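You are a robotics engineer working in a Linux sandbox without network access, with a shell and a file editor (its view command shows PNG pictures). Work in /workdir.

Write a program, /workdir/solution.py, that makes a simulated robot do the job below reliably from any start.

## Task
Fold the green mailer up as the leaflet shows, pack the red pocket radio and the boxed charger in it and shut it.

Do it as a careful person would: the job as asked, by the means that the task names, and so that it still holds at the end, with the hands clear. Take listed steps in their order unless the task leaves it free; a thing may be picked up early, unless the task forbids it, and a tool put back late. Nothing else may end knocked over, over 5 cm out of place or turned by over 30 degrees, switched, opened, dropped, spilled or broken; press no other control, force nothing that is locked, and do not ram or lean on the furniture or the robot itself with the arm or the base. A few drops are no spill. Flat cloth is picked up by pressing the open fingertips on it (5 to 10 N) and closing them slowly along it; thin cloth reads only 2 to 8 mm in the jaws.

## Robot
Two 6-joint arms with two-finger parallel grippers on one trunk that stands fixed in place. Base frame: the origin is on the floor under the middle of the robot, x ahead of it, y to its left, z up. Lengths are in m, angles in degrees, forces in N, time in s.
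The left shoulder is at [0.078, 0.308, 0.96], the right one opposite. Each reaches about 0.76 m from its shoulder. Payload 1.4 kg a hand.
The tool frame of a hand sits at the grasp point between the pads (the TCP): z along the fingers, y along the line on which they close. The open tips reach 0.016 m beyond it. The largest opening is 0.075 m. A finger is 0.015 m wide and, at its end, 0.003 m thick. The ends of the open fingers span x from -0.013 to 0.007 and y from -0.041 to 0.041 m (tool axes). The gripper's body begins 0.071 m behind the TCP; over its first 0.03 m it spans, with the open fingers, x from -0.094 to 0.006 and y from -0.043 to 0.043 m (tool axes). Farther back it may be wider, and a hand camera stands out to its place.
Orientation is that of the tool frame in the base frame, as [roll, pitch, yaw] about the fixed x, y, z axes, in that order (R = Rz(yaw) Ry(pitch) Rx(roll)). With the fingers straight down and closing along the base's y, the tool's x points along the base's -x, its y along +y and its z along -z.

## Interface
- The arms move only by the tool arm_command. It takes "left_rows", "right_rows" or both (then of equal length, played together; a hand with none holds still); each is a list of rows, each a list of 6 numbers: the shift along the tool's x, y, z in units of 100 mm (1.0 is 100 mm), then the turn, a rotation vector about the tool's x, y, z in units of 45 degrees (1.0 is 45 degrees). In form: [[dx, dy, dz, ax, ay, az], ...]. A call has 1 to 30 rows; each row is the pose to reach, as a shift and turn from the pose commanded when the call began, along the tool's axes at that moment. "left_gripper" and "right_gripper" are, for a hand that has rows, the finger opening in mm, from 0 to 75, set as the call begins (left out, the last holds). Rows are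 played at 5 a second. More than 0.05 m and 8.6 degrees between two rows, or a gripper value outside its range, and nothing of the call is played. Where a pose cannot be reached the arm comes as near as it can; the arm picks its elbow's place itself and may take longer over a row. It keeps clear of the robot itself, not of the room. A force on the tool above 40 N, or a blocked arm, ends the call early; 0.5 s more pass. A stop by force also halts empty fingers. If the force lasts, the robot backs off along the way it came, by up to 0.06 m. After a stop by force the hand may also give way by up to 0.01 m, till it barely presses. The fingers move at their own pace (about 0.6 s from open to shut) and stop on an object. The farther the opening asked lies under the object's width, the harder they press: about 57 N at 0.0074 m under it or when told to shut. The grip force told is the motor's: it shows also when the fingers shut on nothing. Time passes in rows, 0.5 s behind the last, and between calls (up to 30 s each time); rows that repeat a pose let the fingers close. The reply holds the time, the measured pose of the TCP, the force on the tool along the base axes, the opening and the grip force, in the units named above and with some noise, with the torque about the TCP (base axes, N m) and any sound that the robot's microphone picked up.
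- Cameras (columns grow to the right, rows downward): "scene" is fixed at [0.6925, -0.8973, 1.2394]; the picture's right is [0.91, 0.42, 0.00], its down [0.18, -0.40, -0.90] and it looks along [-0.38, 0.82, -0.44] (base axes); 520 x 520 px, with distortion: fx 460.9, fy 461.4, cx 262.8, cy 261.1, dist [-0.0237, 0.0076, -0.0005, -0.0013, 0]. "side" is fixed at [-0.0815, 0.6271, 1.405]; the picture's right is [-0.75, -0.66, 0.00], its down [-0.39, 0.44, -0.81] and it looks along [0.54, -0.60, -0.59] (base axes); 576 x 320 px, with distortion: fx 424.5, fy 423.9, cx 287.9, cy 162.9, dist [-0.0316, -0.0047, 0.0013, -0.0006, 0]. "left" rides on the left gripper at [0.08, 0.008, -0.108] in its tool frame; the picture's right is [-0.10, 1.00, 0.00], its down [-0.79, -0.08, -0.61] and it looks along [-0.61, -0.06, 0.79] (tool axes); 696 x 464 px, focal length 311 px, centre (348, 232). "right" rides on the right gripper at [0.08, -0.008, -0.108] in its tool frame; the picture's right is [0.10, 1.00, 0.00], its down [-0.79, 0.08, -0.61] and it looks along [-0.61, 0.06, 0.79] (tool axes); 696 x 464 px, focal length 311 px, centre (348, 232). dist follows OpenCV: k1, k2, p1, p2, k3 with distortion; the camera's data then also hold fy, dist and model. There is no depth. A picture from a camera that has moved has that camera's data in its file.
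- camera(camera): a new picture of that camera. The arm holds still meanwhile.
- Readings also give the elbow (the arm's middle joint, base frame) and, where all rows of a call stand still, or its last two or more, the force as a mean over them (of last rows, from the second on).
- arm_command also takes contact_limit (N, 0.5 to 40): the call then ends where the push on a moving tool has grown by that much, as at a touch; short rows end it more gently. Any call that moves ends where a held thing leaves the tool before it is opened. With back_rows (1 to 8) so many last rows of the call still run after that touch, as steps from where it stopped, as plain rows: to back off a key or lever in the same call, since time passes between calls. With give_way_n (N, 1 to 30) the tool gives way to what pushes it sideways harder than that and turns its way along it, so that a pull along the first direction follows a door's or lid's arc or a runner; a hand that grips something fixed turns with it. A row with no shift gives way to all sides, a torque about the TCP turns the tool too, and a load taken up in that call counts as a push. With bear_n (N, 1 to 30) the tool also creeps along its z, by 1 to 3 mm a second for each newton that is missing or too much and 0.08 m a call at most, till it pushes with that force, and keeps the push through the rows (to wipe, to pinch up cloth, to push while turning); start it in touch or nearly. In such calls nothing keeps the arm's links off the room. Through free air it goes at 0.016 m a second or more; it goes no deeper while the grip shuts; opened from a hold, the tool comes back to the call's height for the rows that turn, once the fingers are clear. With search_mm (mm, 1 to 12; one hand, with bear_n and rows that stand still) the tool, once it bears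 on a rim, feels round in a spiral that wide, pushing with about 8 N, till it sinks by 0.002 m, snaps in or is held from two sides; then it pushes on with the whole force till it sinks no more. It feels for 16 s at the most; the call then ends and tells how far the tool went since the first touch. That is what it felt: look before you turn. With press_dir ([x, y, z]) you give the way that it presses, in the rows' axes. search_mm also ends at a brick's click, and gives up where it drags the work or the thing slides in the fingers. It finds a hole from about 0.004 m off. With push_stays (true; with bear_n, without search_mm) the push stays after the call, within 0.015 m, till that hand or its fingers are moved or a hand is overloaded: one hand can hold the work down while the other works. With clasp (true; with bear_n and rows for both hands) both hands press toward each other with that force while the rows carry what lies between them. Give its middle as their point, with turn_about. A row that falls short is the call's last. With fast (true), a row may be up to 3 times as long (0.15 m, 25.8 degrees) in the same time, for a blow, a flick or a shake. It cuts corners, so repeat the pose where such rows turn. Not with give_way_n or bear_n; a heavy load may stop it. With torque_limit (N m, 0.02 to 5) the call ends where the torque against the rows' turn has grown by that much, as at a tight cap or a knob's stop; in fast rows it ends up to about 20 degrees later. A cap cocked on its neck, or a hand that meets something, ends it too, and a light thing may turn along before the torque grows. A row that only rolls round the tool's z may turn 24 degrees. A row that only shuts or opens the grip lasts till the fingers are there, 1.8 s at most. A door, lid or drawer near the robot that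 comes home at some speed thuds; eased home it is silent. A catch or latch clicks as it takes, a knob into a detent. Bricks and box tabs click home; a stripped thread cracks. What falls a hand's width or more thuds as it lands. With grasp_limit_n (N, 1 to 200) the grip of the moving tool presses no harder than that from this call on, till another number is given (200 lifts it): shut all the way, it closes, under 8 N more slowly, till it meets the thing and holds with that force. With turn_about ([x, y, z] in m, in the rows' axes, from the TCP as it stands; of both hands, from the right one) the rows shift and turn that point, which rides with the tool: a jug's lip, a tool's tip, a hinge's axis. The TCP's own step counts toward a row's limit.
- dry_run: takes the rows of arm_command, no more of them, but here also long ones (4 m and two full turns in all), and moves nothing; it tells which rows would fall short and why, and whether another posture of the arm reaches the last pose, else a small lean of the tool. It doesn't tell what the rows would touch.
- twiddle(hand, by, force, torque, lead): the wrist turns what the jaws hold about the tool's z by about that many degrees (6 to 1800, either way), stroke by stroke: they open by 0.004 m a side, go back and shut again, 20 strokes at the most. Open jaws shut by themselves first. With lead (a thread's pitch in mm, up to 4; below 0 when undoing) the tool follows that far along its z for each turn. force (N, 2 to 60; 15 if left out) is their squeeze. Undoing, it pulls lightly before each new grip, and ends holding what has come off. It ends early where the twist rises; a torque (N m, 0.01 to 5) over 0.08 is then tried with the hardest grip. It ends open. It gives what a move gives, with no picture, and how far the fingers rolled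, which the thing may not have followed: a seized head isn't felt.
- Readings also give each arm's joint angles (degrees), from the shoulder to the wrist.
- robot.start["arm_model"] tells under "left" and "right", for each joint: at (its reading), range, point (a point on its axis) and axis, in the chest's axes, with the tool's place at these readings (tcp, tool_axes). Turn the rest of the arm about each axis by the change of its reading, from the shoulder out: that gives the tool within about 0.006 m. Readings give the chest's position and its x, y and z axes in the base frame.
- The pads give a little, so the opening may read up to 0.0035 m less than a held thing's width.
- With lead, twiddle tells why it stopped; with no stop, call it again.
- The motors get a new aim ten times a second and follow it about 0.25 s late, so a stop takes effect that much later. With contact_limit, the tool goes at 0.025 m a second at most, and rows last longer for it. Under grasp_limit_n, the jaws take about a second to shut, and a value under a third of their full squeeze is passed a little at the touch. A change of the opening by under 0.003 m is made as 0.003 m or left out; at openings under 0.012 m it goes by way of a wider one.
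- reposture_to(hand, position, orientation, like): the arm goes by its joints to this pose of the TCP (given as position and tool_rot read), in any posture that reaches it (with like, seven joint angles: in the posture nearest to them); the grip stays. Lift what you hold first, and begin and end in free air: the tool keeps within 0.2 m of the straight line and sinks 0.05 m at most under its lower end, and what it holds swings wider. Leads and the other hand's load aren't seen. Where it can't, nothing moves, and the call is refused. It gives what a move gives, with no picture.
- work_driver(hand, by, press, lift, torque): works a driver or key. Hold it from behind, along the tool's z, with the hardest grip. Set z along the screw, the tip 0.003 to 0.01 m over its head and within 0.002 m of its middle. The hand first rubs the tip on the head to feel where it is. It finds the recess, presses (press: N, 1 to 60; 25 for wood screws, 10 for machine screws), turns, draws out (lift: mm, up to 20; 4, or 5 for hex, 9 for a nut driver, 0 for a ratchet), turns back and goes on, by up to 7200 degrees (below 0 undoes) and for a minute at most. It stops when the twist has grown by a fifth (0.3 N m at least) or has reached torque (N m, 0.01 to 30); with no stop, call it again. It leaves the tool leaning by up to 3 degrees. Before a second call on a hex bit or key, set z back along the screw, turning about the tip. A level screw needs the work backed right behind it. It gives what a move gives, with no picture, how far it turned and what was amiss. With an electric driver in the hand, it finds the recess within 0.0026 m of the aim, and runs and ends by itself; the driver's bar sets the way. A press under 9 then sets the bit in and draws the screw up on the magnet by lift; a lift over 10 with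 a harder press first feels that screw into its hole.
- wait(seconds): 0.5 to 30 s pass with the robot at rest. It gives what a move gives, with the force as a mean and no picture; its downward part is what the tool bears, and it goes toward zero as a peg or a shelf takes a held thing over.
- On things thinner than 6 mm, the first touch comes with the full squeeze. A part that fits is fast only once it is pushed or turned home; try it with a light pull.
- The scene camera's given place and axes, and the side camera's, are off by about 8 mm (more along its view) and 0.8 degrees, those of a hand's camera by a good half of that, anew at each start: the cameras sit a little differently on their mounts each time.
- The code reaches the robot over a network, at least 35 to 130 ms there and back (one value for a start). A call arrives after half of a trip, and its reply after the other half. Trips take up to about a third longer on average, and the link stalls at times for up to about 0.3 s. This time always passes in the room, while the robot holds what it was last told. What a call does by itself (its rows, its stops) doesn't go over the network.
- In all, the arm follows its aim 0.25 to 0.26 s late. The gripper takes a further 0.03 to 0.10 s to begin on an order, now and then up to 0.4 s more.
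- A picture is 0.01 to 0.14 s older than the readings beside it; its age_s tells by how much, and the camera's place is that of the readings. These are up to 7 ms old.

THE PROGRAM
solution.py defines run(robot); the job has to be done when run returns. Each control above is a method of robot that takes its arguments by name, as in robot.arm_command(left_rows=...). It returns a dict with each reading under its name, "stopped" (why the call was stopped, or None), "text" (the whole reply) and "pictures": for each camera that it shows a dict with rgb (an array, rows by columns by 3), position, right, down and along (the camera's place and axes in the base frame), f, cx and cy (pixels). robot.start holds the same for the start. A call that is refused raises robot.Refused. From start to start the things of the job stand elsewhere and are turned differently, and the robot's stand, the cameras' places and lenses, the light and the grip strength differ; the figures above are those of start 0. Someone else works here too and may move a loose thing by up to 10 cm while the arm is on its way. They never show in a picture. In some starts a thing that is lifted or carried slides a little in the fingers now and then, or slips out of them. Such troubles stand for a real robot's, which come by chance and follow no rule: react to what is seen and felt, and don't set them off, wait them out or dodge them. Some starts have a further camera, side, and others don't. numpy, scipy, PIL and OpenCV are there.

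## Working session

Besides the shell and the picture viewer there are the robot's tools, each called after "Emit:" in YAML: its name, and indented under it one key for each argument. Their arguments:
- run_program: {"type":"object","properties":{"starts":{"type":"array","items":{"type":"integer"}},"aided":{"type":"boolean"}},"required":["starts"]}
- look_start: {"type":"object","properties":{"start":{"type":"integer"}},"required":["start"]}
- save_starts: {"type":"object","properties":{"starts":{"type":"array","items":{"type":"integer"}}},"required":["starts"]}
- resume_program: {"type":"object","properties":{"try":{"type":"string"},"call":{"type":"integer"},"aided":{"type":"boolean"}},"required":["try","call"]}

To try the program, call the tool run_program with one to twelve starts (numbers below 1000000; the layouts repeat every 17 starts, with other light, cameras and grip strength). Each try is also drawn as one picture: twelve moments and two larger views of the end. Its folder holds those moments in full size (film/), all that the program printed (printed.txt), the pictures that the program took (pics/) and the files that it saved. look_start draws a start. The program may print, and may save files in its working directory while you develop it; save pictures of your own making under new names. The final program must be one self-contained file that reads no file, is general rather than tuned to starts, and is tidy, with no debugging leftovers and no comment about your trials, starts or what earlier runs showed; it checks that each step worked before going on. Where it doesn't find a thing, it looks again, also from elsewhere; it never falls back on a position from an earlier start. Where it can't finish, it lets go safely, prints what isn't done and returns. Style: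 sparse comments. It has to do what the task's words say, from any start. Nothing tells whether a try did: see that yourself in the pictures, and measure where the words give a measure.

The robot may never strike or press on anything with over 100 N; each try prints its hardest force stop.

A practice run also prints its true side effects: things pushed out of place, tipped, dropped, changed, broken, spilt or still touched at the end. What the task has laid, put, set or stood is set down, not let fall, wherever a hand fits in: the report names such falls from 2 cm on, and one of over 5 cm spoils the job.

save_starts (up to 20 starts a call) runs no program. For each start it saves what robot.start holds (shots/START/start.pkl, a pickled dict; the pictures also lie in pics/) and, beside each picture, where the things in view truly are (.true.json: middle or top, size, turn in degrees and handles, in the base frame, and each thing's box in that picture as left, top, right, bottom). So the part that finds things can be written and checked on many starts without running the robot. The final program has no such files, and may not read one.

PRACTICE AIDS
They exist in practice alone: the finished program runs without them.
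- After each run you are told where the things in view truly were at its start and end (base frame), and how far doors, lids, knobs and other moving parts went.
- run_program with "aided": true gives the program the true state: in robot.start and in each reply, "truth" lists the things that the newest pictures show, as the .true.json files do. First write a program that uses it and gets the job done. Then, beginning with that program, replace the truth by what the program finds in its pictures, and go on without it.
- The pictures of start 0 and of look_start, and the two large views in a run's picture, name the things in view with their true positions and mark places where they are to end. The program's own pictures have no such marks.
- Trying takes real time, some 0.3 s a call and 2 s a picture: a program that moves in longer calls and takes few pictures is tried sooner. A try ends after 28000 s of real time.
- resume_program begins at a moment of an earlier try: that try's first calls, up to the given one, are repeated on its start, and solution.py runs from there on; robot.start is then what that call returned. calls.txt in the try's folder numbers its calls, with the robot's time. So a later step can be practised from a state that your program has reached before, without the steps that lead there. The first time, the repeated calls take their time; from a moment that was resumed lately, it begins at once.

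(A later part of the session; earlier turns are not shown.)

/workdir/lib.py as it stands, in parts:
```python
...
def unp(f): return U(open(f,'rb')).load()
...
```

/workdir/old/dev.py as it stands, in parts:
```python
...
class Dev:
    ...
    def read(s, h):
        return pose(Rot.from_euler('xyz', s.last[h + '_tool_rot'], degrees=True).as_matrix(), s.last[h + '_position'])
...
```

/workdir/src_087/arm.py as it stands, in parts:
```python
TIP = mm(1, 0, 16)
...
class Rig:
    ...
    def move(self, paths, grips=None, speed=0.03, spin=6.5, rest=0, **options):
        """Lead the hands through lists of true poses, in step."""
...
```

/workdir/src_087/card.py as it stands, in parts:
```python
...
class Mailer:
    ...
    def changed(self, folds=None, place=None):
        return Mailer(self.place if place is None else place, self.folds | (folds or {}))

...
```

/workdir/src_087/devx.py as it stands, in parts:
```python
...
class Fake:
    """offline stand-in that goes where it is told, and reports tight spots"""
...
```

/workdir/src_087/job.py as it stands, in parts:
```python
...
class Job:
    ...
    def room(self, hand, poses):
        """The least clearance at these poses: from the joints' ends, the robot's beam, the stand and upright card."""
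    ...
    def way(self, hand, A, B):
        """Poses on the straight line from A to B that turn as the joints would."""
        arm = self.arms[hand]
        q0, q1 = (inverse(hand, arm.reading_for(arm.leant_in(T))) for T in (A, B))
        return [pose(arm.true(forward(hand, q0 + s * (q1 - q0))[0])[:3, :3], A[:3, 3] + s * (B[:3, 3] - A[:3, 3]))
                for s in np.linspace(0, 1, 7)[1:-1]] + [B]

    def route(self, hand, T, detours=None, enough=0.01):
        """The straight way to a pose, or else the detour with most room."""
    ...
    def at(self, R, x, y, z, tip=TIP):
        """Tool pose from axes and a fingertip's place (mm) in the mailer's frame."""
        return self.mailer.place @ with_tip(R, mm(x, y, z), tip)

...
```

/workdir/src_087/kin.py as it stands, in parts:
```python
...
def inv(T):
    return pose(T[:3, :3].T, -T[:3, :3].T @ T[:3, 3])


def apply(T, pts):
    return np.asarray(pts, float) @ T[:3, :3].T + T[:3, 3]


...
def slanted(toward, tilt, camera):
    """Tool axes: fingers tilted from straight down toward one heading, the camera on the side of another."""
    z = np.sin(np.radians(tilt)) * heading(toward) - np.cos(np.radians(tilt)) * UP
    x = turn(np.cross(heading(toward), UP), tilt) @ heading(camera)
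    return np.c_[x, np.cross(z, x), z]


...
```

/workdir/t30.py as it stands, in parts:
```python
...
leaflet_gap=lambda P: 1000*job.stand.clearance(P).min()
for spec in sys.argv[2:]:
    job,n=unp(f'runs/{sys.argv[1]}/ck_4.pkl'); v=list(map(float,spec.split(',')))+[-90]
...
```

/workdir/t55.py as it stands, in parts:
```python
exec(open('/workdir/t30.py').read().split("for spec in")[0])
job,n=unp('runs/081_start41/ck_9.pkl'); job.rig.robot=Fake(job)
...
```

```bash
cd /workdir; tail -22 runs/087_start43/log.txt | cut -c1-200; echo; sed -n '/front and back walls/,$p' runs/087_start52/log.txt | cut -c1-200; grep -h "in box" runs/08[017]_*/log.txt | awk '{print $2,$5}' | sort | tr '\n' ' '; cat t40.py
```

```text
#380 push 10 floor 1.2 [215.1 -21.6   2. ] other 6.8
#381 lift r61 slip-1
#406 SEEN [388. -27.] -90 moved [-2.  1.] 1 mis 0.067>0.054 err [-10.0, -0.0, 1] ro=32/31 rt=47/52 ri=4/0
#406 ck right_bent call 406
#411 roll (55, 12, 48, 165, 24, 1) lag [ 1.  1. -1.] F [ 1. -2. -1.]
#412 roll (54, 14, 48, 134, 26, 2) lag [ 4.  1. -4.] F [ 2. -2.  0.]
#413 roll (46, 18, 48, 110, 31, 3) lag [ 5.  0. -3.] F [ 2. -1. -2.]
#414 roll (43, 20, 48, 94.5, 32, 5) lag [-0. -1. -2.] F [ 0. -5.  0.]
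#415 roll (28, 22, 48, 94.5, 26, 4, 3.5) lag [-0. -3.  2.] F [-0. -3.  2.]
#416 roll (19, 24, 40, 94.5, 23, 2, 3.5) lag [ 0. -4.  0.] F [-0. -2.  2.]
#417 roll (8, 26, 33, 94.5, 19, 1, 3) lag [-0. -3.  1.] F [-0. -1.  3.]
#422 heard: click
#423 opened 30 pinched 22 [89.7, 81.1, 99.3] tab X86.89 z1.64 w9.5 clicks 2 f89.3 b91.3 [ 91.7 -14.8   8.5]
#435 SEEN [388. -28.] -91 moved [ 1. -0.] -1 mis 0.050>0.035 err [-10.0, -1.0, 0] f=89/-99 b=81/-99
#435 ck 7 call 435
#435 --- packing t1215
#438 SEEN [392. -28.] -91 moved [ 3. -0.] -0 mis 0.138>0.043 err [-6.0, -1.0, 0] 
#447 SEEN [368. -32.] -91 moved [-2. -1.] -0 mis 0.066>0.044 err [-6.0, -1.0, -1] 
#450 radio [ 485. -426.] 18 [0.88, 0.88] err (array([1., 1.]), 0, 0.749, 0)
#467 SEEN [367. -31.] -91 moved [-1.  1.] -0 mis 0.055>0.056 err [-6.0, -1.0, -1] 
#469 radio in box 0.35
#533 TROUBLE in packing: the radio is not to be seen

#208 --- the front and back walls t560
#214 push 2.0 floor -0.8 [  21.1 -115.6   -0.3] other 4.2
#215 push 3.2 floor -0.8 [  19.4 -107.1   -0.4] other 4.7
#216 push 4.4 floor -0.8 [  19.7 -107.3   -0.4] other 3.3
#217 push 7.2 floor -0.8 [  20.  -107.6    0. ] other 3.5
#218 push 10 floor -0.8 [  19.9 -108.     0.1] other 3.5
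#219 lift r159 slip-1
#231 SEEN [385. -46.] -179 moved [-2.  2.] 0 mis 0.021>0.005 err [0.0, 0.0, 0] b=14/-99 f=14/17 l=-2/0 b=2/11
#246 SEEN [379. -14.] 176 moved [-6. 31.] -5 mis 0.189>0.028 err [-8.0, 3.0, -1] b=79/81 l=7/1 b=5/-99
#265 TIGHT route right -0.021
#268 SEEN [ 362. -139.] 160 moved [ -17. -125.] -16 mis 1.063>0.230 err [-22.0, -67.0, -11] f=100/78 l=-14/0 b=13/-99
#269 left hand out of reach, approached as far as the arm can: row 11 (row 11: the arm would meet the other arm; short by 0.008 m and 3.0 degrees)
#274 SEEN [ 248. -142.] -135 moved [-131. -128.] 49 mis 1.010>0.346 err [-136.0, -70.0, 54] f=-10/78 l=10/0 b=16/-99
#277 SEEN [ 343. -146.] -163 moved [ -36. -132.] 21 mis 0.870>0.433 err [-41.0, -74.0, 26] f=28/78 b=129/74 l=17/0 rfe=-23/-1 rbe=7/-4 lfe=-12/-1 lbe=-6/-99 t=-27/1 ro=-37/0 rt=-3/0 ri=5/-0 rw=0/0 lo=
#280 SEEN [ 267. -149.] 138 moved [-113. -134.] -38 mis 0.881>0.173 err [-117.0, -77.0, -33] f=24/78 b=115/74 l=22/0 rfe=-8/-1 rbe=-8/-4 lfe=-4/-1 lbe=-49/-99 t=43/1 ro=-8/0 rt=-8/0 ri=-4/-0 rw=5/0 lo
#280 TROUBLE in the front and back walls: the mailer is not seen in the shape that it should have
charger 0.38 charger 0.39 charger 0.40 charger 0.44 charger 0.45 charger 0.60 charger 0.65 charger 0.69 charger 0.70 charger 0.70 charger 0.71 charger 0.71 charger 0.72 charger 0.72 charger 0.72 charger 0.72 charger 0.73 charger 0.73 charger 0.74 charger 0.74 charger 0.76 charger 0.78 charger 0.78 charger 0.79 charger 0.80 radio 0.35 radio 0.54 radio 0.58 radio 0.59 radio 0.65 radio 0.66 radio 0.67 radio 0.68 radio 0.68 radio 0.70 radio 0.70 radio 0.72 radio 0.74 radio 0.74 radio 0.75 radio 0.76 radio 0.76 radio 0.77 radio 0.78 radio 0.79 radio 0.81 radio 0.81 radio 0.81 radio 0.81 radio 0.82 radio 0.83 radio 0.83 radio 0.84 from lib import *
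run=sys.argv[1]; ns=list(map(int,sys.argv[2:]))
ims=[Image.open(pic_of(run,n)).convert('RGB') for n in ns]
cols=min(3,len(ims)) if len(ims)!=4 else 2; W,H=(464,309) if cols==3 else (696,464)
out=Image.new('RGB',(W*cols,H*((len(ims)+cols-1)//cols)))
for i,im in enumerate(ims): out.paste(im.resize((W,H)),(W*(i%cols),H*(i//cols)))
out.save('tmp/m.png')
```

View /workdir/runs/087_start52/film.png

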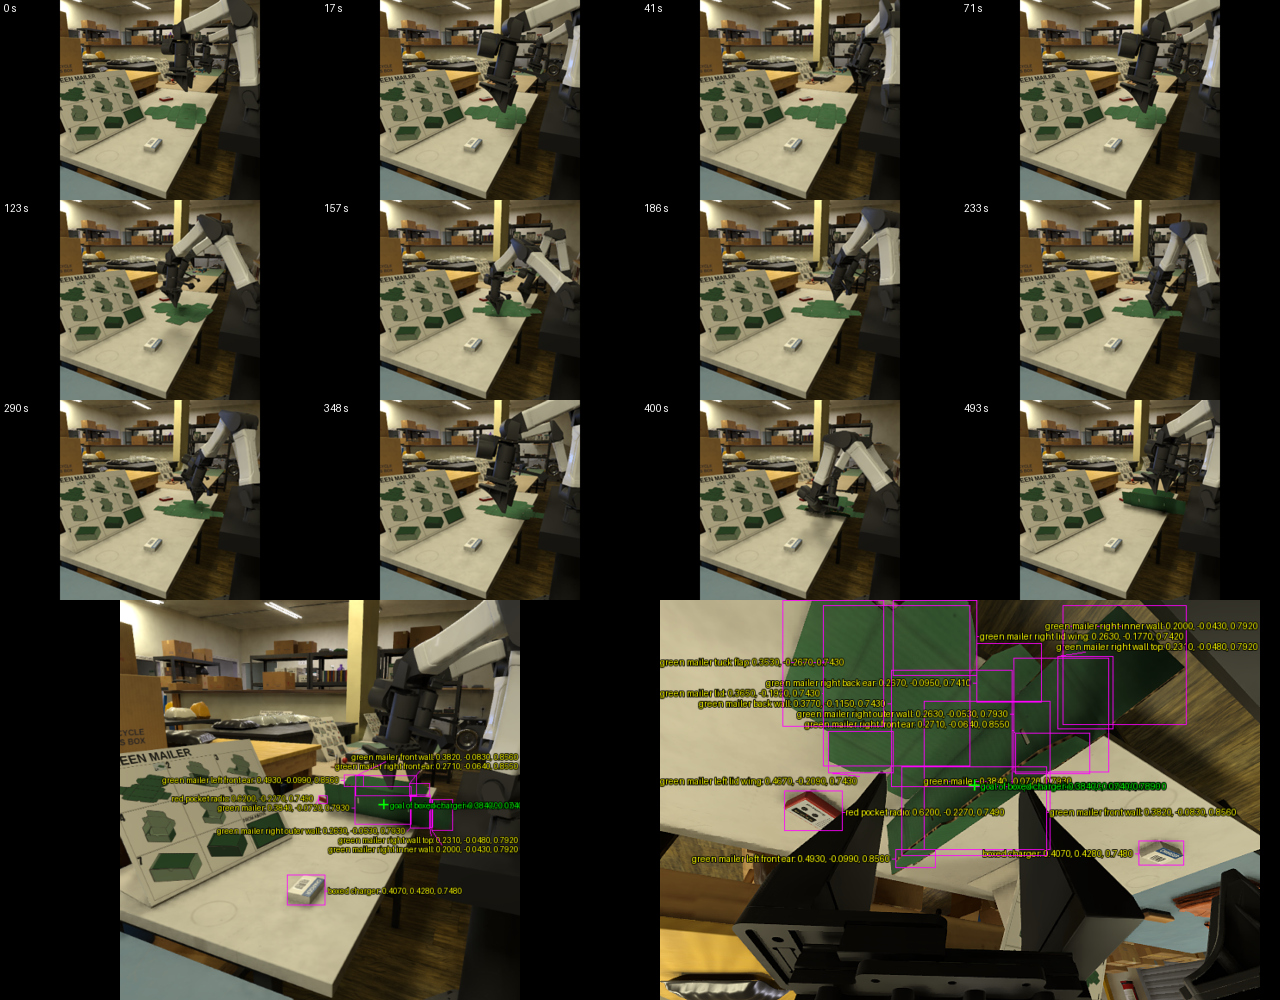

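```bash
cd /workdir && awk -F'[# ]' '$2>=232 && $2<=270' runs/087_start52/trace.txt | cut -c1-230; ls runs/087_start52/film; grep -h "TIGHT" runs/087_*/log.txt | awk '{print $1,$4,$5}' | tr '\n' ';'; echo; for r in runs/087_*; do grep -A3 "lift r1" $r/log.txt | grep SEEN | sed -n 2p | cut -c1-120; done
```

```text
#232 pin<back_wall<attempt l n7 tip[385, -22, 785] dq[0.2, 0.1, -0.2, -0.1, 0.0, 0.1] F[-3, 2, 3] w0
#233 pin<back_wall<attempt l n10 tip[385, -23, 746] dq[-0.1, -5.3, -2.2, -6.4, -10.0, 2.9] F[1, 0, 17] w0
#234 back_wall<attempt<repeat r n8 tip[391, -337, 785] dq[0.2, -0.2, -0.0, -0.2, -0.1, 0.5] F[-2, 3, 1] w0
#235 <lambda><back_wall<attempt r n4 tip[387, -280, 763] dq[-0.0, -0.0, 0.4, -0.3, 0.0, 0.2] F[1, -1, -1] w0
#236 <lambda><back_wall<attempt r n15 tip[386, -172, 810] dq[-0.6, 0.5, -0.4, 0.4, 1.5, -1.3] F[0, -2, -2] w0
#237 <lambda><back_wall<attempt r n12 tip[385, -95, 790] dq[-0.5, 0.1, 0.1, 0.1, 1.5, -0.2] F[1, -2, -2] w0
#238 <lambda><back_wall<attempt r n7 tip[384, -62, 775] dq[-0.4, -0.6, 0.4, 0.2, 0.2, 0.0] F[-3, -3, 2] w0
#239 back_wall<attempt<repeat l n13 tip[384, 155, 790] dq[-0.2, 0.5, -0.7, 0.5, -0.2, -0.3] F[-1, -1, 0] w0
#240 <lambda><back_wall<attempt r n4 tip[386, -45, 769] dq[-0.5, -1.4, -1.1, 2.0, -0.9, -0.1] F[-1, -2, 5] w0
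#241 <lambda><back_wall<attempt r n4 tip[387, -41, 767] dq[-0.9, -3.1, -1.8, 4.3, -0.7, -0.5] F[0, -5, 12] w0
#242 <lambda><back_wall<attempt r n3 tip[388, -39, 764] dq[-1.1, -4.6, -2.1, 5.1, -0.9, -0.6] F[1, -4, 18] w0
#243 <lambda><back_wall<attempt r n18 tip[388, -196, 854] dq[0.1, -0.2, -0.1, -0.1, -0.0, 0.0] F[3, -1, -2] w0
#244 travel<stand_off<walls_reach l n8 tip[377, 139, 874] dq[0.1, -0.2, 0.5, -0.5, 0.1, 0.3] F[-1, 0, -1] w75 | r n8 tip[377, -262, 908] dq[-0.3, 0.2, 0.2, -0.1, -0.1, -0.6] F[0, 0, -1] w75
#247 front_wall<attempt<repeat r n11 tip[402, 3, 976] dq[0.2, 0.9, -1.6, 0.6, 0.0, 0.2] F[-4, -5, -3] w75
#248 pin<front_wall<attempt r n3 tip[402, -27, 891] dq[-0.2, -0.0, -0.1, 0.0, -0.1, -0.1] F[3, 2, 2] w0
#249 pin<front_wall<attempt r n14 tip[396, -30, 736] dq[0.1, -5.7, -2.4, -0.4, -2.9, 0.4] F[1, -1, 20] w0
#250 front_wall<attempt<repeat l n7 tip[369, 117, 749] dq[0.2, -0.1, 0.1, -0.3, 0.0, 0.2] F[-1, 0, 0] w0
#251 front_wall<attempt<repeat l n3 tip[364, 85, 746] dq[-0.1, -0.2, 0.4, 0.1, 0.1, -0.0] F[2, 0, -2] w0
#252 sweep<front_wall<attempt l n4 tip[364, 82, 759] dq[-0.2, 0.6, 0.5, -0.2, 0.6, -0.4] F[0, 1, -3] w0
#253 sweep<front_wall<attempt l n4 tip[363, 77, 768] dq[-0.1, 0.8, 0.4, 0.9, 2.2, -0.8] F[-1, 2, -3] w0
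#254 sweep<front_wall<attempt l n3 tip[363, 73, 773] dq[-0.6, 1.1, 0.4, 1.6, 2.7, -1.5] F[0, 2, -5] w0
#255 sweep<front_wall<attempt l n3 tip[365, 66, 779] dq[-0.9, 0.8, 0.2, 2.3, 3.5, -1.6] F[-1, 4, -3] w0
#256 sweep<front_wall<attempt l n3 tip[365, 53, 787] dq[-1.3, 0.5, 0.3, 2.4, 2.6, -1.4] F[0, 5, -2] w0
#257 sweep<front_wall<attempt l n3 tip[364, 37, 789] dq[-1.1, -0.0, 0.6, 1.4, 1.7, -0.9] F[0, 4, 0] w0
#258 sweep<front_wall<attempt l n3 tip[363, 26, 788] dq[-1.0, -0.3, 0.4, 1.0, 0.5, -0.7] F[0, 4, 2] w0
#259 sweep<front_wall<attempt l n3 tip[362, 20, 778] dq[-1.1, -0.1, 0.3, 0.8, 0.7, -0.1] F[0, 3, 2] w0
#260 sweep<front_wall<attempt l n3 tip[360, 11, 775] dq[-1.0, -0.4, 0.5, 0.8, 0.4, -0.1] F[1, 4, 3] w0
#261 sweep<front_wall<attempt l n5 tip[359, 2, 769] dq[-1.1, -1.7, 0.0, -1.1, -2.1, 1.1] F[1, 4, 7] w0
#262 sweep<front_wall<attempt l n4 tip[359, 0, 768] dq[-1.6, -2.4, -0.8, -1.0, -4.5, 1.1] F[1, 5, 9] w0
#263 sweep<front_wall<attempt l n2 tip[359, 0, 767] dq[-1.6, -2.5, -1.0, -1.1, -5.2, 1.0] F[2, 6, 11] w0
#264 front_wall<attempt<repeat l n11 tip[369, 110, 837] dq[-0.0, 0.2, -0.2, -0.0, -0.3, -0.0] F[-1, 0, -2] w0
#265 unpin<front_wall<attempt r n10 tip[396, -29, 836] dq[-0.2, 0.1, -0.1, -0.0, -0.5, -0.2] F[1, 0, -1] w0
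#266 travel<stand_off<walls_reach l n26 tip[387, 172, 875] dq[-0.3, -0.1, 0.2, 0.0, -0.2, -0.2] F[0, -1, -1] w75 | r n26 tip[337, 27, 849] dq[0.4, -0.6, 1.3, -0.4, 0.0, 0.5] F[0, 0, 0] w75
#269 travel<<lambda><attempt l n26 tip[318, 143, 890] dq[-4.9, 2.5, -2.1, 0.1, -3.8, 0.6] F[0, 0, 0] w75 | r n26 tip[344, 39, 982] dq[14.8, 27.5, -40.2, 1.6, 1.0, 5.2] F[0, -1, -1] w75
00_0s.png
01_17s.png
02_41s.png
03_71s.png
04_123s.png
05_157s.png
06_186s.png
07_233s.png
08_290s.png
09_348s.png
10_400s.png
11_493s.png
#179 right -0.006;#197 right -0.001;#201 right -0.000;#147 right -0.003;#171 right 0.002;#184 right 0.002;#265 right -0.021;#204 right -0.000;#158 right 0.002;
#160 SEEN [393. -31.] -180 moved [-0.  4.] -0 mis 0.064>0.009 err [-4.0, 3.0, 0] b=85/83 l=-1/0 b=1/-99
#178 SEEN [383. -32.] -179 moved [-1.  3.] -0 mis 0.039>0.007 err [-7.0, -1.0, -1] b=82/84 l=2/0 b=-0/-99
#182 SEEN [379. -16.] -179 moved [ 0. 20.] 1 mis 0.130>0.009 err [-5.0, 1.0, 0] b=82/83 l=2/0 b=1/-99
#128 SEEN [384. -24.] -179 moved [-2.  7.] 0 mis 0.051>0.011 err [-2.0, 3.0, 0] b=84/84 l=1/0 b=0/-99
#152 SEEN [384. -15.] -179 moved [ 1. 18.] 1 mis 0.122>0.007 err [-6.0, -2.0, 0] b=82/83 l=1/0 b=0/-99
#165 SEEN [381. -18.] 179 moved [-1. 12.] 0 mis 0.076>0.008 err [-6.0, 8.0, 1] b=83/83 l=1/0 b=-0/-99
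#198 SEEN [382. -24.] 180 moved [ 1. 15.] -1 mis 0.104>0.007 err [10.0, 3.0, 0] b=80/83 l=3/0 b=0/-99
#246 SEEN [379. -14.] 176 moved [-6. 31.] -5 mis 0.189>0.028 err [-8.0, 3.0, -1] b=79/81 l=7/1 b=5/-99
#170 SEEN [381. -15.] -175 moved [1. 2.] -0 mis 0.016>0.004 err [6.0, 2.0, 0] b=11/-99 f=21/18 l=-0/0 b=1/12
#191 SEEN [370. -25.] -180 moved [2. 9.] 0 mis 0.086>0.009 err [7.0, -0.0, 0] b=86/83 l=-5/0 b=-0/-99
#183 SEEN [380. -17.] 180 moved [ 0. 18.] 0 mis 0.120>0.008 err [-13.0, 3.0, 0] b=81/83 l=2/0 b=-1/-99
#139 SEEN [335. -15.] -178 moved [-1. 20.] 2 mis 0.124>0.008 err [3.0, -2.0, 0] b=81/83 l=2/0 b=1/-99
```

```bash
cd /workdir && python3 t40.py 087_start52 245 246 267 268 && cat src/setting.py | sed -n 1,302p
```

```text
PIVOT, BENCH = pose(p=mm(0, 35, 0)), on_table(0.38, -0.03, -90)
SPOTS = [(s * x, y) for s in (1, -1) for x, y in ((190, 0), (125, 0), (112, 78), (112, -76), (50, -85), (50, 25), (100, 160), (45, 235))]
OVERVIEW = (((0.22, 0.42, 0.95), 3, 0), ((0.27, 0.54, 0.99), 14, -35), ((0.33, 0.36, 1.02), 20, 0), ((0.30, 0.2, 0.99), 14, 45))


class Setting(Job):
    """Finds the things and brings the blank to where both hands can work on it."""

    def overview(self):
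        views = []
        for (x, y, z), tilt, toward in OVERVIEW:
            self.rig.move({hand: pose(slanted(s * toward, tilt, 180 + s * toward), (x, s * y, z)) for hand, s in SIDE.items()},
                          dict.fromkeys(HANDS, 75), speed=0.04, rest=2)
            views += [self.rig.look(hand) for hand in HANDS]
        self.rig.move(PARKED, speed=0.04)
        return views

    def look_around(self):
        for hand in HANDS:
            self.rig.settle(hand)
        self.rig.move(PARKED)
        self.calibration = Calibration(self.rig)
        for _ in range(3):
            views = self.overview()
            place = self.calibration.survey(find_blank(views + [self.rig.look('scene')])[0], 5)
            if place is not None:
                break
        else:
            raise Trouble('the blank does not lie still')
        for view in views:
            self.rig.locate(view)
        views += self.calibration.views
        self.mailer = Mailer(place)
        self.table = Table(views, self.mailer)
        self.stand = find_stand(views, self.mailer) or self.stand
        self.choose_places()
        report(self, views); pickle.dump((views, self.mailer), open('views.pkl', 'wb'))  #D
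        for item in self.items:
            if not item.find(views, self.top()):
                self.seek(item)
            report_item(self, item)  #D

    def top(self):
        return (self.table.margin(GRID) > 0.02) & (self.stand.clearance(GRID) > 0.01)

    def choose_places(self):
        """Where the front and back walls are folded, where the rest is, and where the blank has room to turn."""
        foot = apply(self.stand.place, vec((0, 0, 0), (0, 0.1, 0)))[:, 0].mean()
        x = max(np.clip(foot - 0.11, 0.335, 0.38), min(self.table.near + 0.075, 0.39))
        ys = np.arange(-0.035, -0.2, -0.01)
        y = max(ys[:5], key=lambda y: min(0.03, self.stand.clearance(Mailer(on_table(x, y, 180)).rim()).min()))
        self.first = on_table(x, y, 180)
        behind_ear = mm(-255, 128, 35), mm(-155, 100, 9)
        self.home = max((BENCH @ pose(turn(UP, angle)) for angle in (0, 10, 17, 23)), key=lambda P: min(0.024, *self.stand.clearance(apply(P, behind_ear))))
        self.turning = max((vec(max(x, 0.355), w, TABLE) for w in ys[ys <= y]), key=lambda p: min(0.26, self.stand.clearance(p)))

    def stroke(self, place, spare=0.022):
        """The places that the blank passes in its next slide, or None where it has arrived."""
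        shift, angle = gap(place, self.first)
        if shift < 0.012 and angle < 4:
            return None
        here, goal = place @ PIVOT, self.first @ PIVOT
        share = wrap(yaw_of(goal) - yaw_of(here)) / max(1, np.ceil(angle / 45))
        aims = [(goal[:3, 3], share)] * bool(angle <= 45) + [(self.turning, share * part) for part in (1, 0.5, 0)]
        ways = []
        for point, rotation in aims:
            shift = (point - here[:3, 3]) * min(1, 0.14 / (np.linalg.norm(point - here[:3, 3]) + 1e-9))
            ways.append([on_table(*(here[:3, 3] + s * shift)[:2], yaw_of(here) + s * rotation) @ inv(PIVOT) for s in np.linspace(0, 1, 9)])
        clearance = lambda P: self.stand.clearance(self.mailer.changed(place=P).rim()).min()
        enough = min(spare, clearance(place) - 0.002)
        return max(ways, key=lambda way: min(enough, *map(clearance, way)))

    def finger_track(self, hand, points, tilts=(24, 38, 5, -14), cameras=(180,)):
        """Poses that lead shut fingertips along some points, or None; fingers that point ahead would jam."""
        toward = bearing_from(hand, points[len(points) // 2])
        ways = [d / (np.linalg.norm(d) + 0.001) for d in np.diff(points, axis=0)]
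        for tilt, swing, camera in product(tilts, (0, -60 * SIDE[hand]), cameras):
            poses = [with_tip(slanted(toward + swing, tilt, toward + camera), p) for p in points]
            if (ways @ poses[0][:3, 2]).max() < 0.13 and self.room(hand, [*poses[::4], raised(poses[0], 0.08), raised(poses[-1], 0.09)]) > 0.022:
                return poses
        return None

    def tracks(self, way):
        """For both hands, tracks on two far-apart spots of the blank, or None."""
        options = {hand: [] for hand in HANDS}
        for spot in SPOTS:
            points = np.array([apply(P, mm(*spot, 2)) for P in way])
            for hand in HANDS:
                poses = self.table.margin(points).min() > 0.025 and self.finger_track(hand, points)
                if poses:
                    options[hand].append((points, poses))
        best, tracks = 0.15, None
        for (a, left), (b, right) in product(options['left'], options['right']):
            apart = (a - b)[:, 1].min()
            wrists = apart - 0.15 * (left[0][1, 2] - right[0][1, 2])
            if (score := min(apart, wrists - 0.06, 0.6 - apart) + 0.1 * min(0, left[0][2, 2] * right[0][2, 2] - 0.8)) > best:
                best, tracks = score, {'left': left, 'right': right}
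        return tracks

    def place_blank(self):
        for spare in [0.022] * 7 + [0.01, 0.0] + [-0.015] * 6:
            way = self.stroke(self.mailer.place, spare)
            if way is None:
                return
            tracks = self.tracks(way) or self.tracks(way := way[:5])
            if tracks is None:
                raise Trouble('the blank lies out of reach')
            self.attempt(lambda: self.drag(tracks))
            self.mailer = self.mailer.changed(place=way[-1])
            self.overlook(view=self.blank_view)
        raise Trouble('the blank does not slide where it should')

    def set_up(self):
        for _ in range(3):
            self.place_blank()
            self.travel(PARKED, 75)
            place = self.calibration.survey(self.mailer.place, 3)
            if place is not None:
                self.mailer = Mailer(place)
                report(self)  #D
                return
            self.overlook(view=self.blank_view)
        raise Trouble('the blank does not lie still')

    def turning_way(self):
        """The places that the mailer passes from the first working place to the second."""
        stops = [self.first, on_table(*self.turning[:2], 195), on_table(*self.turning[:2], 255), self.home]
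        return [blend(A, B, s) for A, B, n in zip(stops, stops[1:], (2, 4, 2)) for s in np.arange(1, n + 1) / n]


def gripping(place, item, flip, tilt):
    """The tool pose that takes an item across its width, the fingertips tilted along its length."""
    camera = yaw_of(place) + flip
    return with_tip(slanted(camera + 180, tilt, camera), place[:3, 3] + mm(0, 0, item.size[2] - GRIP_DEPTH))


def backed(T, distance):
    return T @ pose(p=(0, 0, -distance))


GRIP_DEPTH = 11
PLAIN_TILTS, ALL_TILTS = (0, 10), (0, 10, -10, 20, -20, 28, -28, 35, -35)


class Handling(Setting):
    """Picks the items up and sets them down."""

    def grasp(self, item, place, tilts):
        """The hand, pose and tilt for taking an item at a place, or None."""
        for tilt in tilts:
            options = [(hand, gripping(place, item, flip, tilt)) for hand in HANDS for flip in (0, 180) if SIDE[hand] * place[1, 3] > -0.1]
            rooms = [self.room(hand, [T, backed(T, 0.09), raised(T, 0.04)]) for hand, T in options]
            if max(rooms) > 0.02:
                return *options[int(np.argmax(rooms))], tilt
        return None

    def views_of(self, point, count):
        """Pictures of a point from directions far apart."""
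        hand = 'left' if point[1] > self.home[1, 3] else 'right'
        toward, views = bearing_from(hand, point), []
        for swing, tilt, distance in ((-50, 12, 0.28), (50, 12, 0.28), (0, 22, 0.32), (0, 5, 0.3), (-25, 20, 0.36), (25, 20, 0.36), (0, 30, 0.42)):
            T = viewing(point, slanted(toward + swing, tilt, toward + swing + 180), distance)
            if len(views) < count and self.room(hand, [T]) > 0.02:
                self.travel({hand: T}, 75)
                views.append(self.rig.look(hand))
        return views

    def seek(self, item):
        """Find an item anew: round its last place, then all over the table."""
        views = [] if item.place is None else self.views_of(item.place[:3, 3], 3)
        if views and item.find(views, self.top()):
            return
        for y, x in product((0.2, 0.42, -0.2, -0.42, 0.0), (0.13, 0.32)):
            self.travel(PARKED)
            views += self.views_of(vec(self.table.near + x, y, TABLE), 2)
            if views and item.find(views, self.top()):
                return
        raise Trouble(f'the {item.name} is not to be seen')

    def tow(self, item):
        """Draw an item that no grasp reaches toward the nearer arm."""
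        hand = 'left' if item.place[1, 3] > self.home[1, 3] else 'right'
        home = vec(max(0.36, self.table.near + 0.08), SIDE[hand] * 0.36, TABLE)
        way = unit(home - item.place[:3, 3])
        reach = 1 / np.max(np.abs(way @ item.place[:3, :2]) / (item.size[:2] / 2000 - 0.014))
        start = item.place[:3, 3] + reach * way + mm(0, 0, item.size[2])
        poses = self.finger_track(hand, [start + s * way for s in np.linspace(0, 0.08, 9)], (24, 38, 52), (90, -90))
        if poses is None:
            raise Trouble(f'the {item.name} lies out of reach')
        self.drag({hand: poses}, 4.0)
        item.place = pose(p=0.08 * way) @ item.place
        self.seek(item)

    def holds(self, hand, item):
        return abs(self.rig.width(hand) - item.size[1]) < 6

    def pick_up(self, item):
        """Take an item and lift it a little; gives the hand and its tilt."""
        for _ in range(8):
            grasp = self.grasp(item, item.place, ALL_TILTS)
            if grasp is None:
                self.tow(item)
                continue
            (hand, T, tilt), expected = grasp, item.place
            self.travel({other(hand): PARKED[other(hand)], hand: backed(T, 0.09)}, 75)
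            if not item.find([self.rig.look(hand)], self.top()) or gap(expected, item.place)[0] > 0.012:
                self.seek(item)
                self.travel({hand: backed(T, 0.09)})
            report_item(self, item)  #D
            shift, angle = gap(expected, item.place)
            if shift > 0.012 or angle > 8:
                continue
            T = item.place @ inv(expected) @ T
            self.rig.move({hand: backed(T, 0.03)}, speed=0.02, rest=1)
            lag = pose(p=T[:3, 3] - backed(self.arms[hand].true(), -0.03)[:3, 3])
            self.rig.move({hand: lag @ T}, speed=0.008, rest=2)
            if self.arms[hand].true()[2, 3] < T[2, 3] + 0.005:
                self.rig.move({}, {hand: 0}, rest=7, grasp_limit_n=12)
                self.rig.lost_at = None
                self.held = hand, item, inv(self.arms[hand].true()) @ item.place
                if self.holds(hand, item):
                    self.rig.move({hand: raised(T, 0.035)}, speed=0.012, rest=1)
                if self.holds(hand, item):
                    return hand, tilt
            log(self, f'MISSED {item.name} w{self.rig.width(hand):.1f} dz{1000 * (self.arms[hand].true()[2, 3] - T[2, 3]):.1f}')  #D
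            self.let_go(hand)
            self.seek(item)
        raise Trouble(f'the {item.name} could not be picked up')

    def let_go(self, hand):
        self.held = None
        self.rig.move({}, {hand: 75}, rest=3, grasp_limit_n=200)
        self.rig.move({hand: backed(self.arms[hand].aim(), 0.08)}, speed=0.02)

    def has_dropped(self):
        """Whether the held item is gone from the fingers; if so, its place is a guess."""
        hand, item, grip = self.held
        if self.holds(hand, item):
            return False
        place = (self.rig.lost_at or {hand: self.arms[hand].true()})[hand] @ grip
        item.place, self.held = on_table(*place[:2, 3], yaw_of(place)), None
        log(self, f'DROPPED {item.name}')  #D
        return True

    def put_aside(self, area):
        """Set the held item down at the nearest place outside an area at which an upright hand can take it."""
        hand, item, grip = self.held
        here, distance = self.arms[hand].aim(), distance_from(area)
        others = [thing.place[:3, 3] for thing in self.items if thing is not item]
        points = GRID[::3, ::3][self.table.margin(GRID[::3, ::3]) > 0.06]
        points = points[(np.linalg.norm(points - (0.06, SIDE[hand] * 0.3, TABLE), axis=1) < 0.45) & (np.linalg.norm(points - others[0], axis=1) > 0.17)]
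        points = points[np.argsort(np.linalg.norm(points - item.place[:3, 3], axis=1))]
        for point, swing in product(points, (0, 180, 35, 215, -35, 145, 90, -90)):
            place = on_table(*point[:2], bearing_from(hand, point) + swing)
            T = place @ inv(grip)
            if (item.apart(distance, place) > 0.035 and self.table.margin(item.corners(place)).min() > 0.025 and self.room(hand, [T, backed(T, 0.08)]) > 0.025
                    and self.grasp(item, place, (0,)) and self.room(hand, way := self.way(hand, here, raised(T, 0.035))) > 0.015):
                break
        else:
            self.set_down()
            raise Trouble(f'there is no room to put the {item.name} aside')
        self.rig.move({hand: way}, speed=0.025, rest=1)
        if self.has_dropped():
            self.rig.move({hand: backed(way[-1], 0.06)}, {hand: 75}, grasp_limit_n=200)
            self.seek(item)
        else:
            self.set_down()

    def set_down(self):
        """Lower the held item onto the table right below it."""
        hand, item, grip = self.held
        place = self.arms[hand].true() @ grip
        self.rig.move({hand: raised(self.arms[hand].aim(), TABLE - 0.001 - place[2, 3])}, speed=0.008, rest=2)
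        place = self.arms[hand].true() @ grip
        item.place = on_table(*place[:2, 3], yaw_of(place))
        self.let_go(hand)

    def working_area(self):
        """The cells that the blank, and the hands at their lowest, will pass over."""
        places = [self.mailer.place]
        while len(places) < 100 and (way := self.stroke(places[-1])):
            places += way[2::2]
        polygons = [pts for P in places for pts in Mailer(P).corners()]
        polygons += [pts for P in self.turning_way() for pts in Mailer(P, {'front': 70, 'back': 70}).corners()]
        for P, x, y in ((self.first, (-110, 40), (-250, 300)), (self.home, (-260, 230), (-120, 130)), (BENCH, (-320, 320), (-120, 130))):
            polygons.append(apply(P, [mm(x[i], y[j], 0) for i, j in ((0, 0), (1, 0), (1, 1), (0, 1))]))
        return footprint(polygons)

    def clear_table(self):
        area = self.working_area()
        for item in self.items:
            for _ in range(4):
                if item.apart(distance_from(area), item.place) > 0.018:
                    break
                self.pick_up(item)
                self.put_aside(area)
            else:
                raise Trouble(f'the {item.name} could not be put out of the way')
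        self.travel(PARKED, 75)
        self.overlook(view=self.blank_view)
```

View /workdir/tmp/m.png

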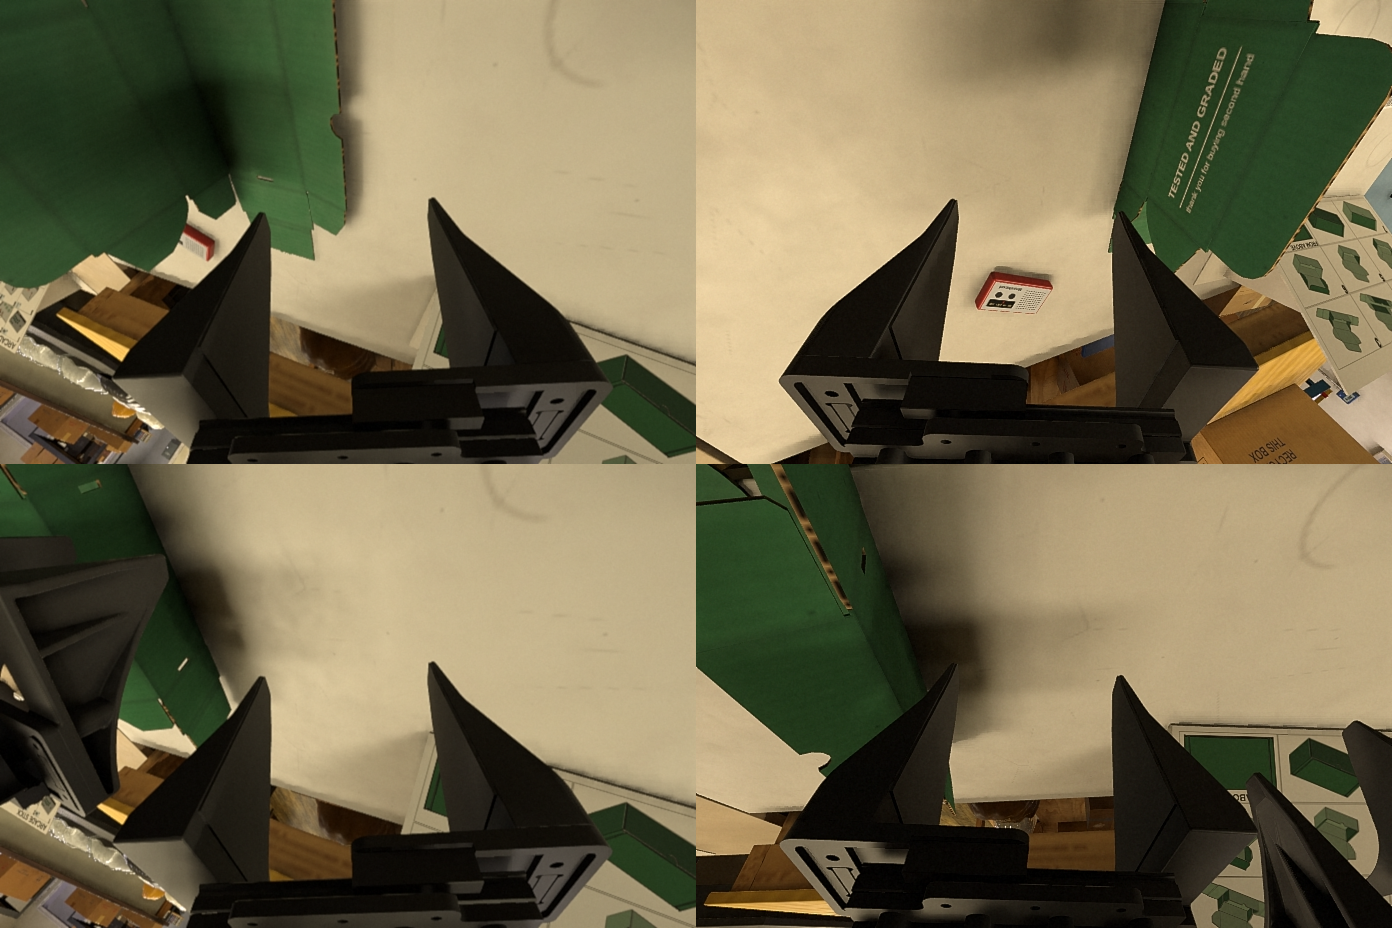

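```bash
cd /workdir && cat lib.py | head -40; cat > t56.py <<'E'
exec(open('/workdir/t30.py').read().split("for spec in")[0])
job,n=unp('runs/087_start52/ck_3.pkl'); job.rig.robot=Fake(job)
s=unp('runs/087_start52/seen_246.pkl'); m=s[2]
job.mailer=m.changed({'base':0,'back':m.folds['base']+m.folds['back']}); print({k:round(v) for k,v in job.mailer.folds.items() if v})
job.mailer=job.mailer.changed({'front': 80})
A=job.at(slanted(240,10,0),-22,10,100); job.rig.move({'right':A})
B=job.at(slanted(180, 15, 0), 40, -40, 110)
print('start',job.room('right',[A]),'end',job.room('right',[B]))
print([round(1000*job.room('right',[P])) for P in job.way('right',A,B)])
for P in job.route('right',B): print((1000*apply(inv(job.mailer.place)@P,TIP)).round(), round(1000*job.room('right',[P])))
E
python3 t56.py; grep -n "HULL" src/*.py | head; sed -n '/def rim/,/^$/p' src/card.py
```

```text
import glob,json,pickle,sys,time,os
from PIL import Image
from mont import mont
for f in ('kin','card','arm','see','scene','calib','job','setting','walls','steps','shut','main','devx'): exec(open(f'/workdir/src/{f}.py').read())
np.set_printoptions(suppress=True,precision=2,linewidth=200)
def readpic(f):
    p=json.load(open(f[:-4]+'.json')); p['rgb']=np.array(Image.open(f).convert('RGB')); return p
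def draw(v,mailer=None,edges=None):
    im=v.rgb.copy()
    if mailer is not None:
        for n,T in v.faces(mailer).items():
            pts=clipped(apply(T,CORNERS[n]),v.pose)
            if len(pts)>2: cv2.polylines(im,[np.round(v.project(pts)*8).astype(np.int32)],True,(255,0,255),1,cv2.LINE_AA,3)
    if edges is not None:
        for u in edges.uv: cv2.circle(im,(int(u[0]+.5),int(u[1]+.5)),1,(255,255,0),-1)
    return Image.fromarray(im)
class U(pickle.Unpickler):
    def find_class(s,m,n): return globals()[n] if m=='<run_path>' else super().find_class(m,n)
def unp(f): return U(open(f,'rb')).load()
def reload_seen(run, n):
    cams, before, after, creases, stand, truth = unp(f'/workdir/runs/{run}/seen_{n}.pkl')
    calls = [int(l.split()[0]) for l in open(f'/workdir/runs/{run}/calls.txt') if 'camera' in l]
    fs = sorted(glob.glob(f'/workdir/runs/{run}/pics/*.png'), key=lambda f: int(os.path.basename(f).split('_')[0]))
    of = dict(zip(calls[::-1], fs[::-1])); views = []
    for k, (c, P) in enumerate(cams):
        f = of[n - len(cams) + 1 + k]; assert c in f, f
        v = View(readpic(f), c); v.pose = P; views.append(v)
    return views, before, after, creases, stand, truth
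def show_fit(views, m, out='tmp/m.png'):
    im = Image.new('RGB', (696 * len(views), 464)); [im.paste(draw(v, m), (696 * i, 0)) for i, v in enumerate(views)]; im.save('/workdir/' + out)
def pic_of(run, n):
    calls = [int(l.split()[0]) for l in open(f'/workdir/runs/{run}/calls.txt') if 'camera' in l]
    fs = sorted(glob.glob(f'/workdir/runs/{run}/pics/*.png'), key=lambda f: int(os.path.basename(f).split('_')[0]))
    return dict(zip(calls[::-1], fs[::-1]))[n]
{'front': 17, 'back': 84, 'lid': 7, 'right back ear': -8, 'left back ear': -4}
src/calib.py:3:HAND_HULL = np.array([(x, s * y, z) for s in (1, -1) for x, y, z in (
src/calib.py:7:HULL_POINTS = (HAND_HULL[:, None] + HAND_HULL).reshape(-1, 3) / 2
src/calib.py:8:HULL_PLANES = ConvexHull(HAND_HULL).equations
src/calib.py:19:    x, _, z = apply(T, HAND_HULL).T
src/calib.py:29:        if (R @ unit((-0.48, 0, 0.87)))[2] < -0.68 and s * apply(T, HAND_HULL)[:, 1].min() > -0.3 and aloft(T) \
src/job.py:41:            pts = apply(T, HULL_POINTS)
src/job.py:42:            x, _, z = np.vstack([pts, apply(self.arms[hand].reading_for(T), HULL_POINTS)]).T
src/job.py:44:            inside = (apply(inv(T), card) @ HULL_PLANES[:, :3].T + HULL_PLANES[:, 3]).max(1)
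def rim_of(name):
    """Points along a panel's edges, with their outward normals."""
    pts, normals, corners = [], [], outline_of(name)
    for a, b in zip(corners, np.roll(corners, -1, 0)):
        length = np.linalg.norm(b - a)
        if length > 0.008:
            t = (b - a) / length
            for s in np.linspace(0.003, length - 0.003, max(2, int(length / 0.004))):
                pts.append([*(a + s * t), 0])
                normals.append([t[1], -t[0], 0])
    return np.reshape(pts, (-1, 3)), np.reshape(normals, (-1, 3))

    def rim(self):
        return np.vstack([apply(T, RIMS[name][0][::3]) for name, T in self.frames().items()])Traceback (most recent call last):
  File "/workdir/t56.py", line 6, in <module>
    A=job.at(slanted(240,10,0),-22,10,100); job.rig.move({'right':A})
                                            ~~~~~~~~~~~~^^^^^^^^^^^^^
  File "<string>", line 146, in move
  File "<string>", line 167, in play
  File "<string>", line 12, in arm_command
ValueError: call stack is not deep enough
```

```bash
cd /workdir && python3 t40.py 087_start43 468 469 473 475 && sed -n '/^class Item/,$p' src/scene.py; awk -F'[# ]' '$2>=466 && $2<=480' runs/087_start43/trace.txt | cut -c1-130
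```

```text
#470 travel<in_box<<lambda> l n14 tip[272, 430, 914] dq[0.0, 0.0, 0.0, -0.1, 0.1, -0.2] F[-1, -1, -1] w75 | r n14 tip[272, -431, 9
#471 travel<views_of<in_box r n14 tip[288, -19, 901] dq[0.1, 0.0, -0.3, 0.4, 0.1, 0.1] F[-1, 0, 0] w75
#473 travel<views_of<in_box r n14 tip[270, -117, 909] dq[-0.1, -0.1, 0.1, 0.2, -0.0, -0.3] F[1, 1, 0] w75
#475 travel<views_of<in_box r n8 tip[309, -82, 926] dq[0.1, 0.2, -0.5, 0.3, -0.0, -0.1] F[0, -1, 0] w75
#477 travel<in_box<<lambda> l n14 tip[272, 431, 914] dq[-0.1, 0.1, -0.1, -0.0, 0.0, -0.2] F[0, 0, 0] w75 | r n14 tip[274, -431, 91
#478 travel<views_of<seek l n14 tip[298, -30, 848] dq[0.1, 0.4, -0.9, 0.6, -0.0, 0.4] F[-2, 2, 0] w75
#480 travel<views_of<seek l n14 tip[287, 70, 856] dq[-0.2, 0.1, 0.0, -0.1, -0.2, 0.1] F[1, -2, 0] w75Traceback (most recent call last):
  File "/workdir/t40.py", line 3, in <module>
    ims=[Image.open(pic_of(run,n)).convert('RGB') for n in ns]
                    ~~~~~~^^^^^^^
  File "/workdir/lib.py", line 34, in pic_of
    return dict(zip(calls[::-1], fs[::-1]))[n]
           ~~~~~~~~~~~~~~~~~~~~~~~~~~~~~~~~^^^
KeyError: 473
```

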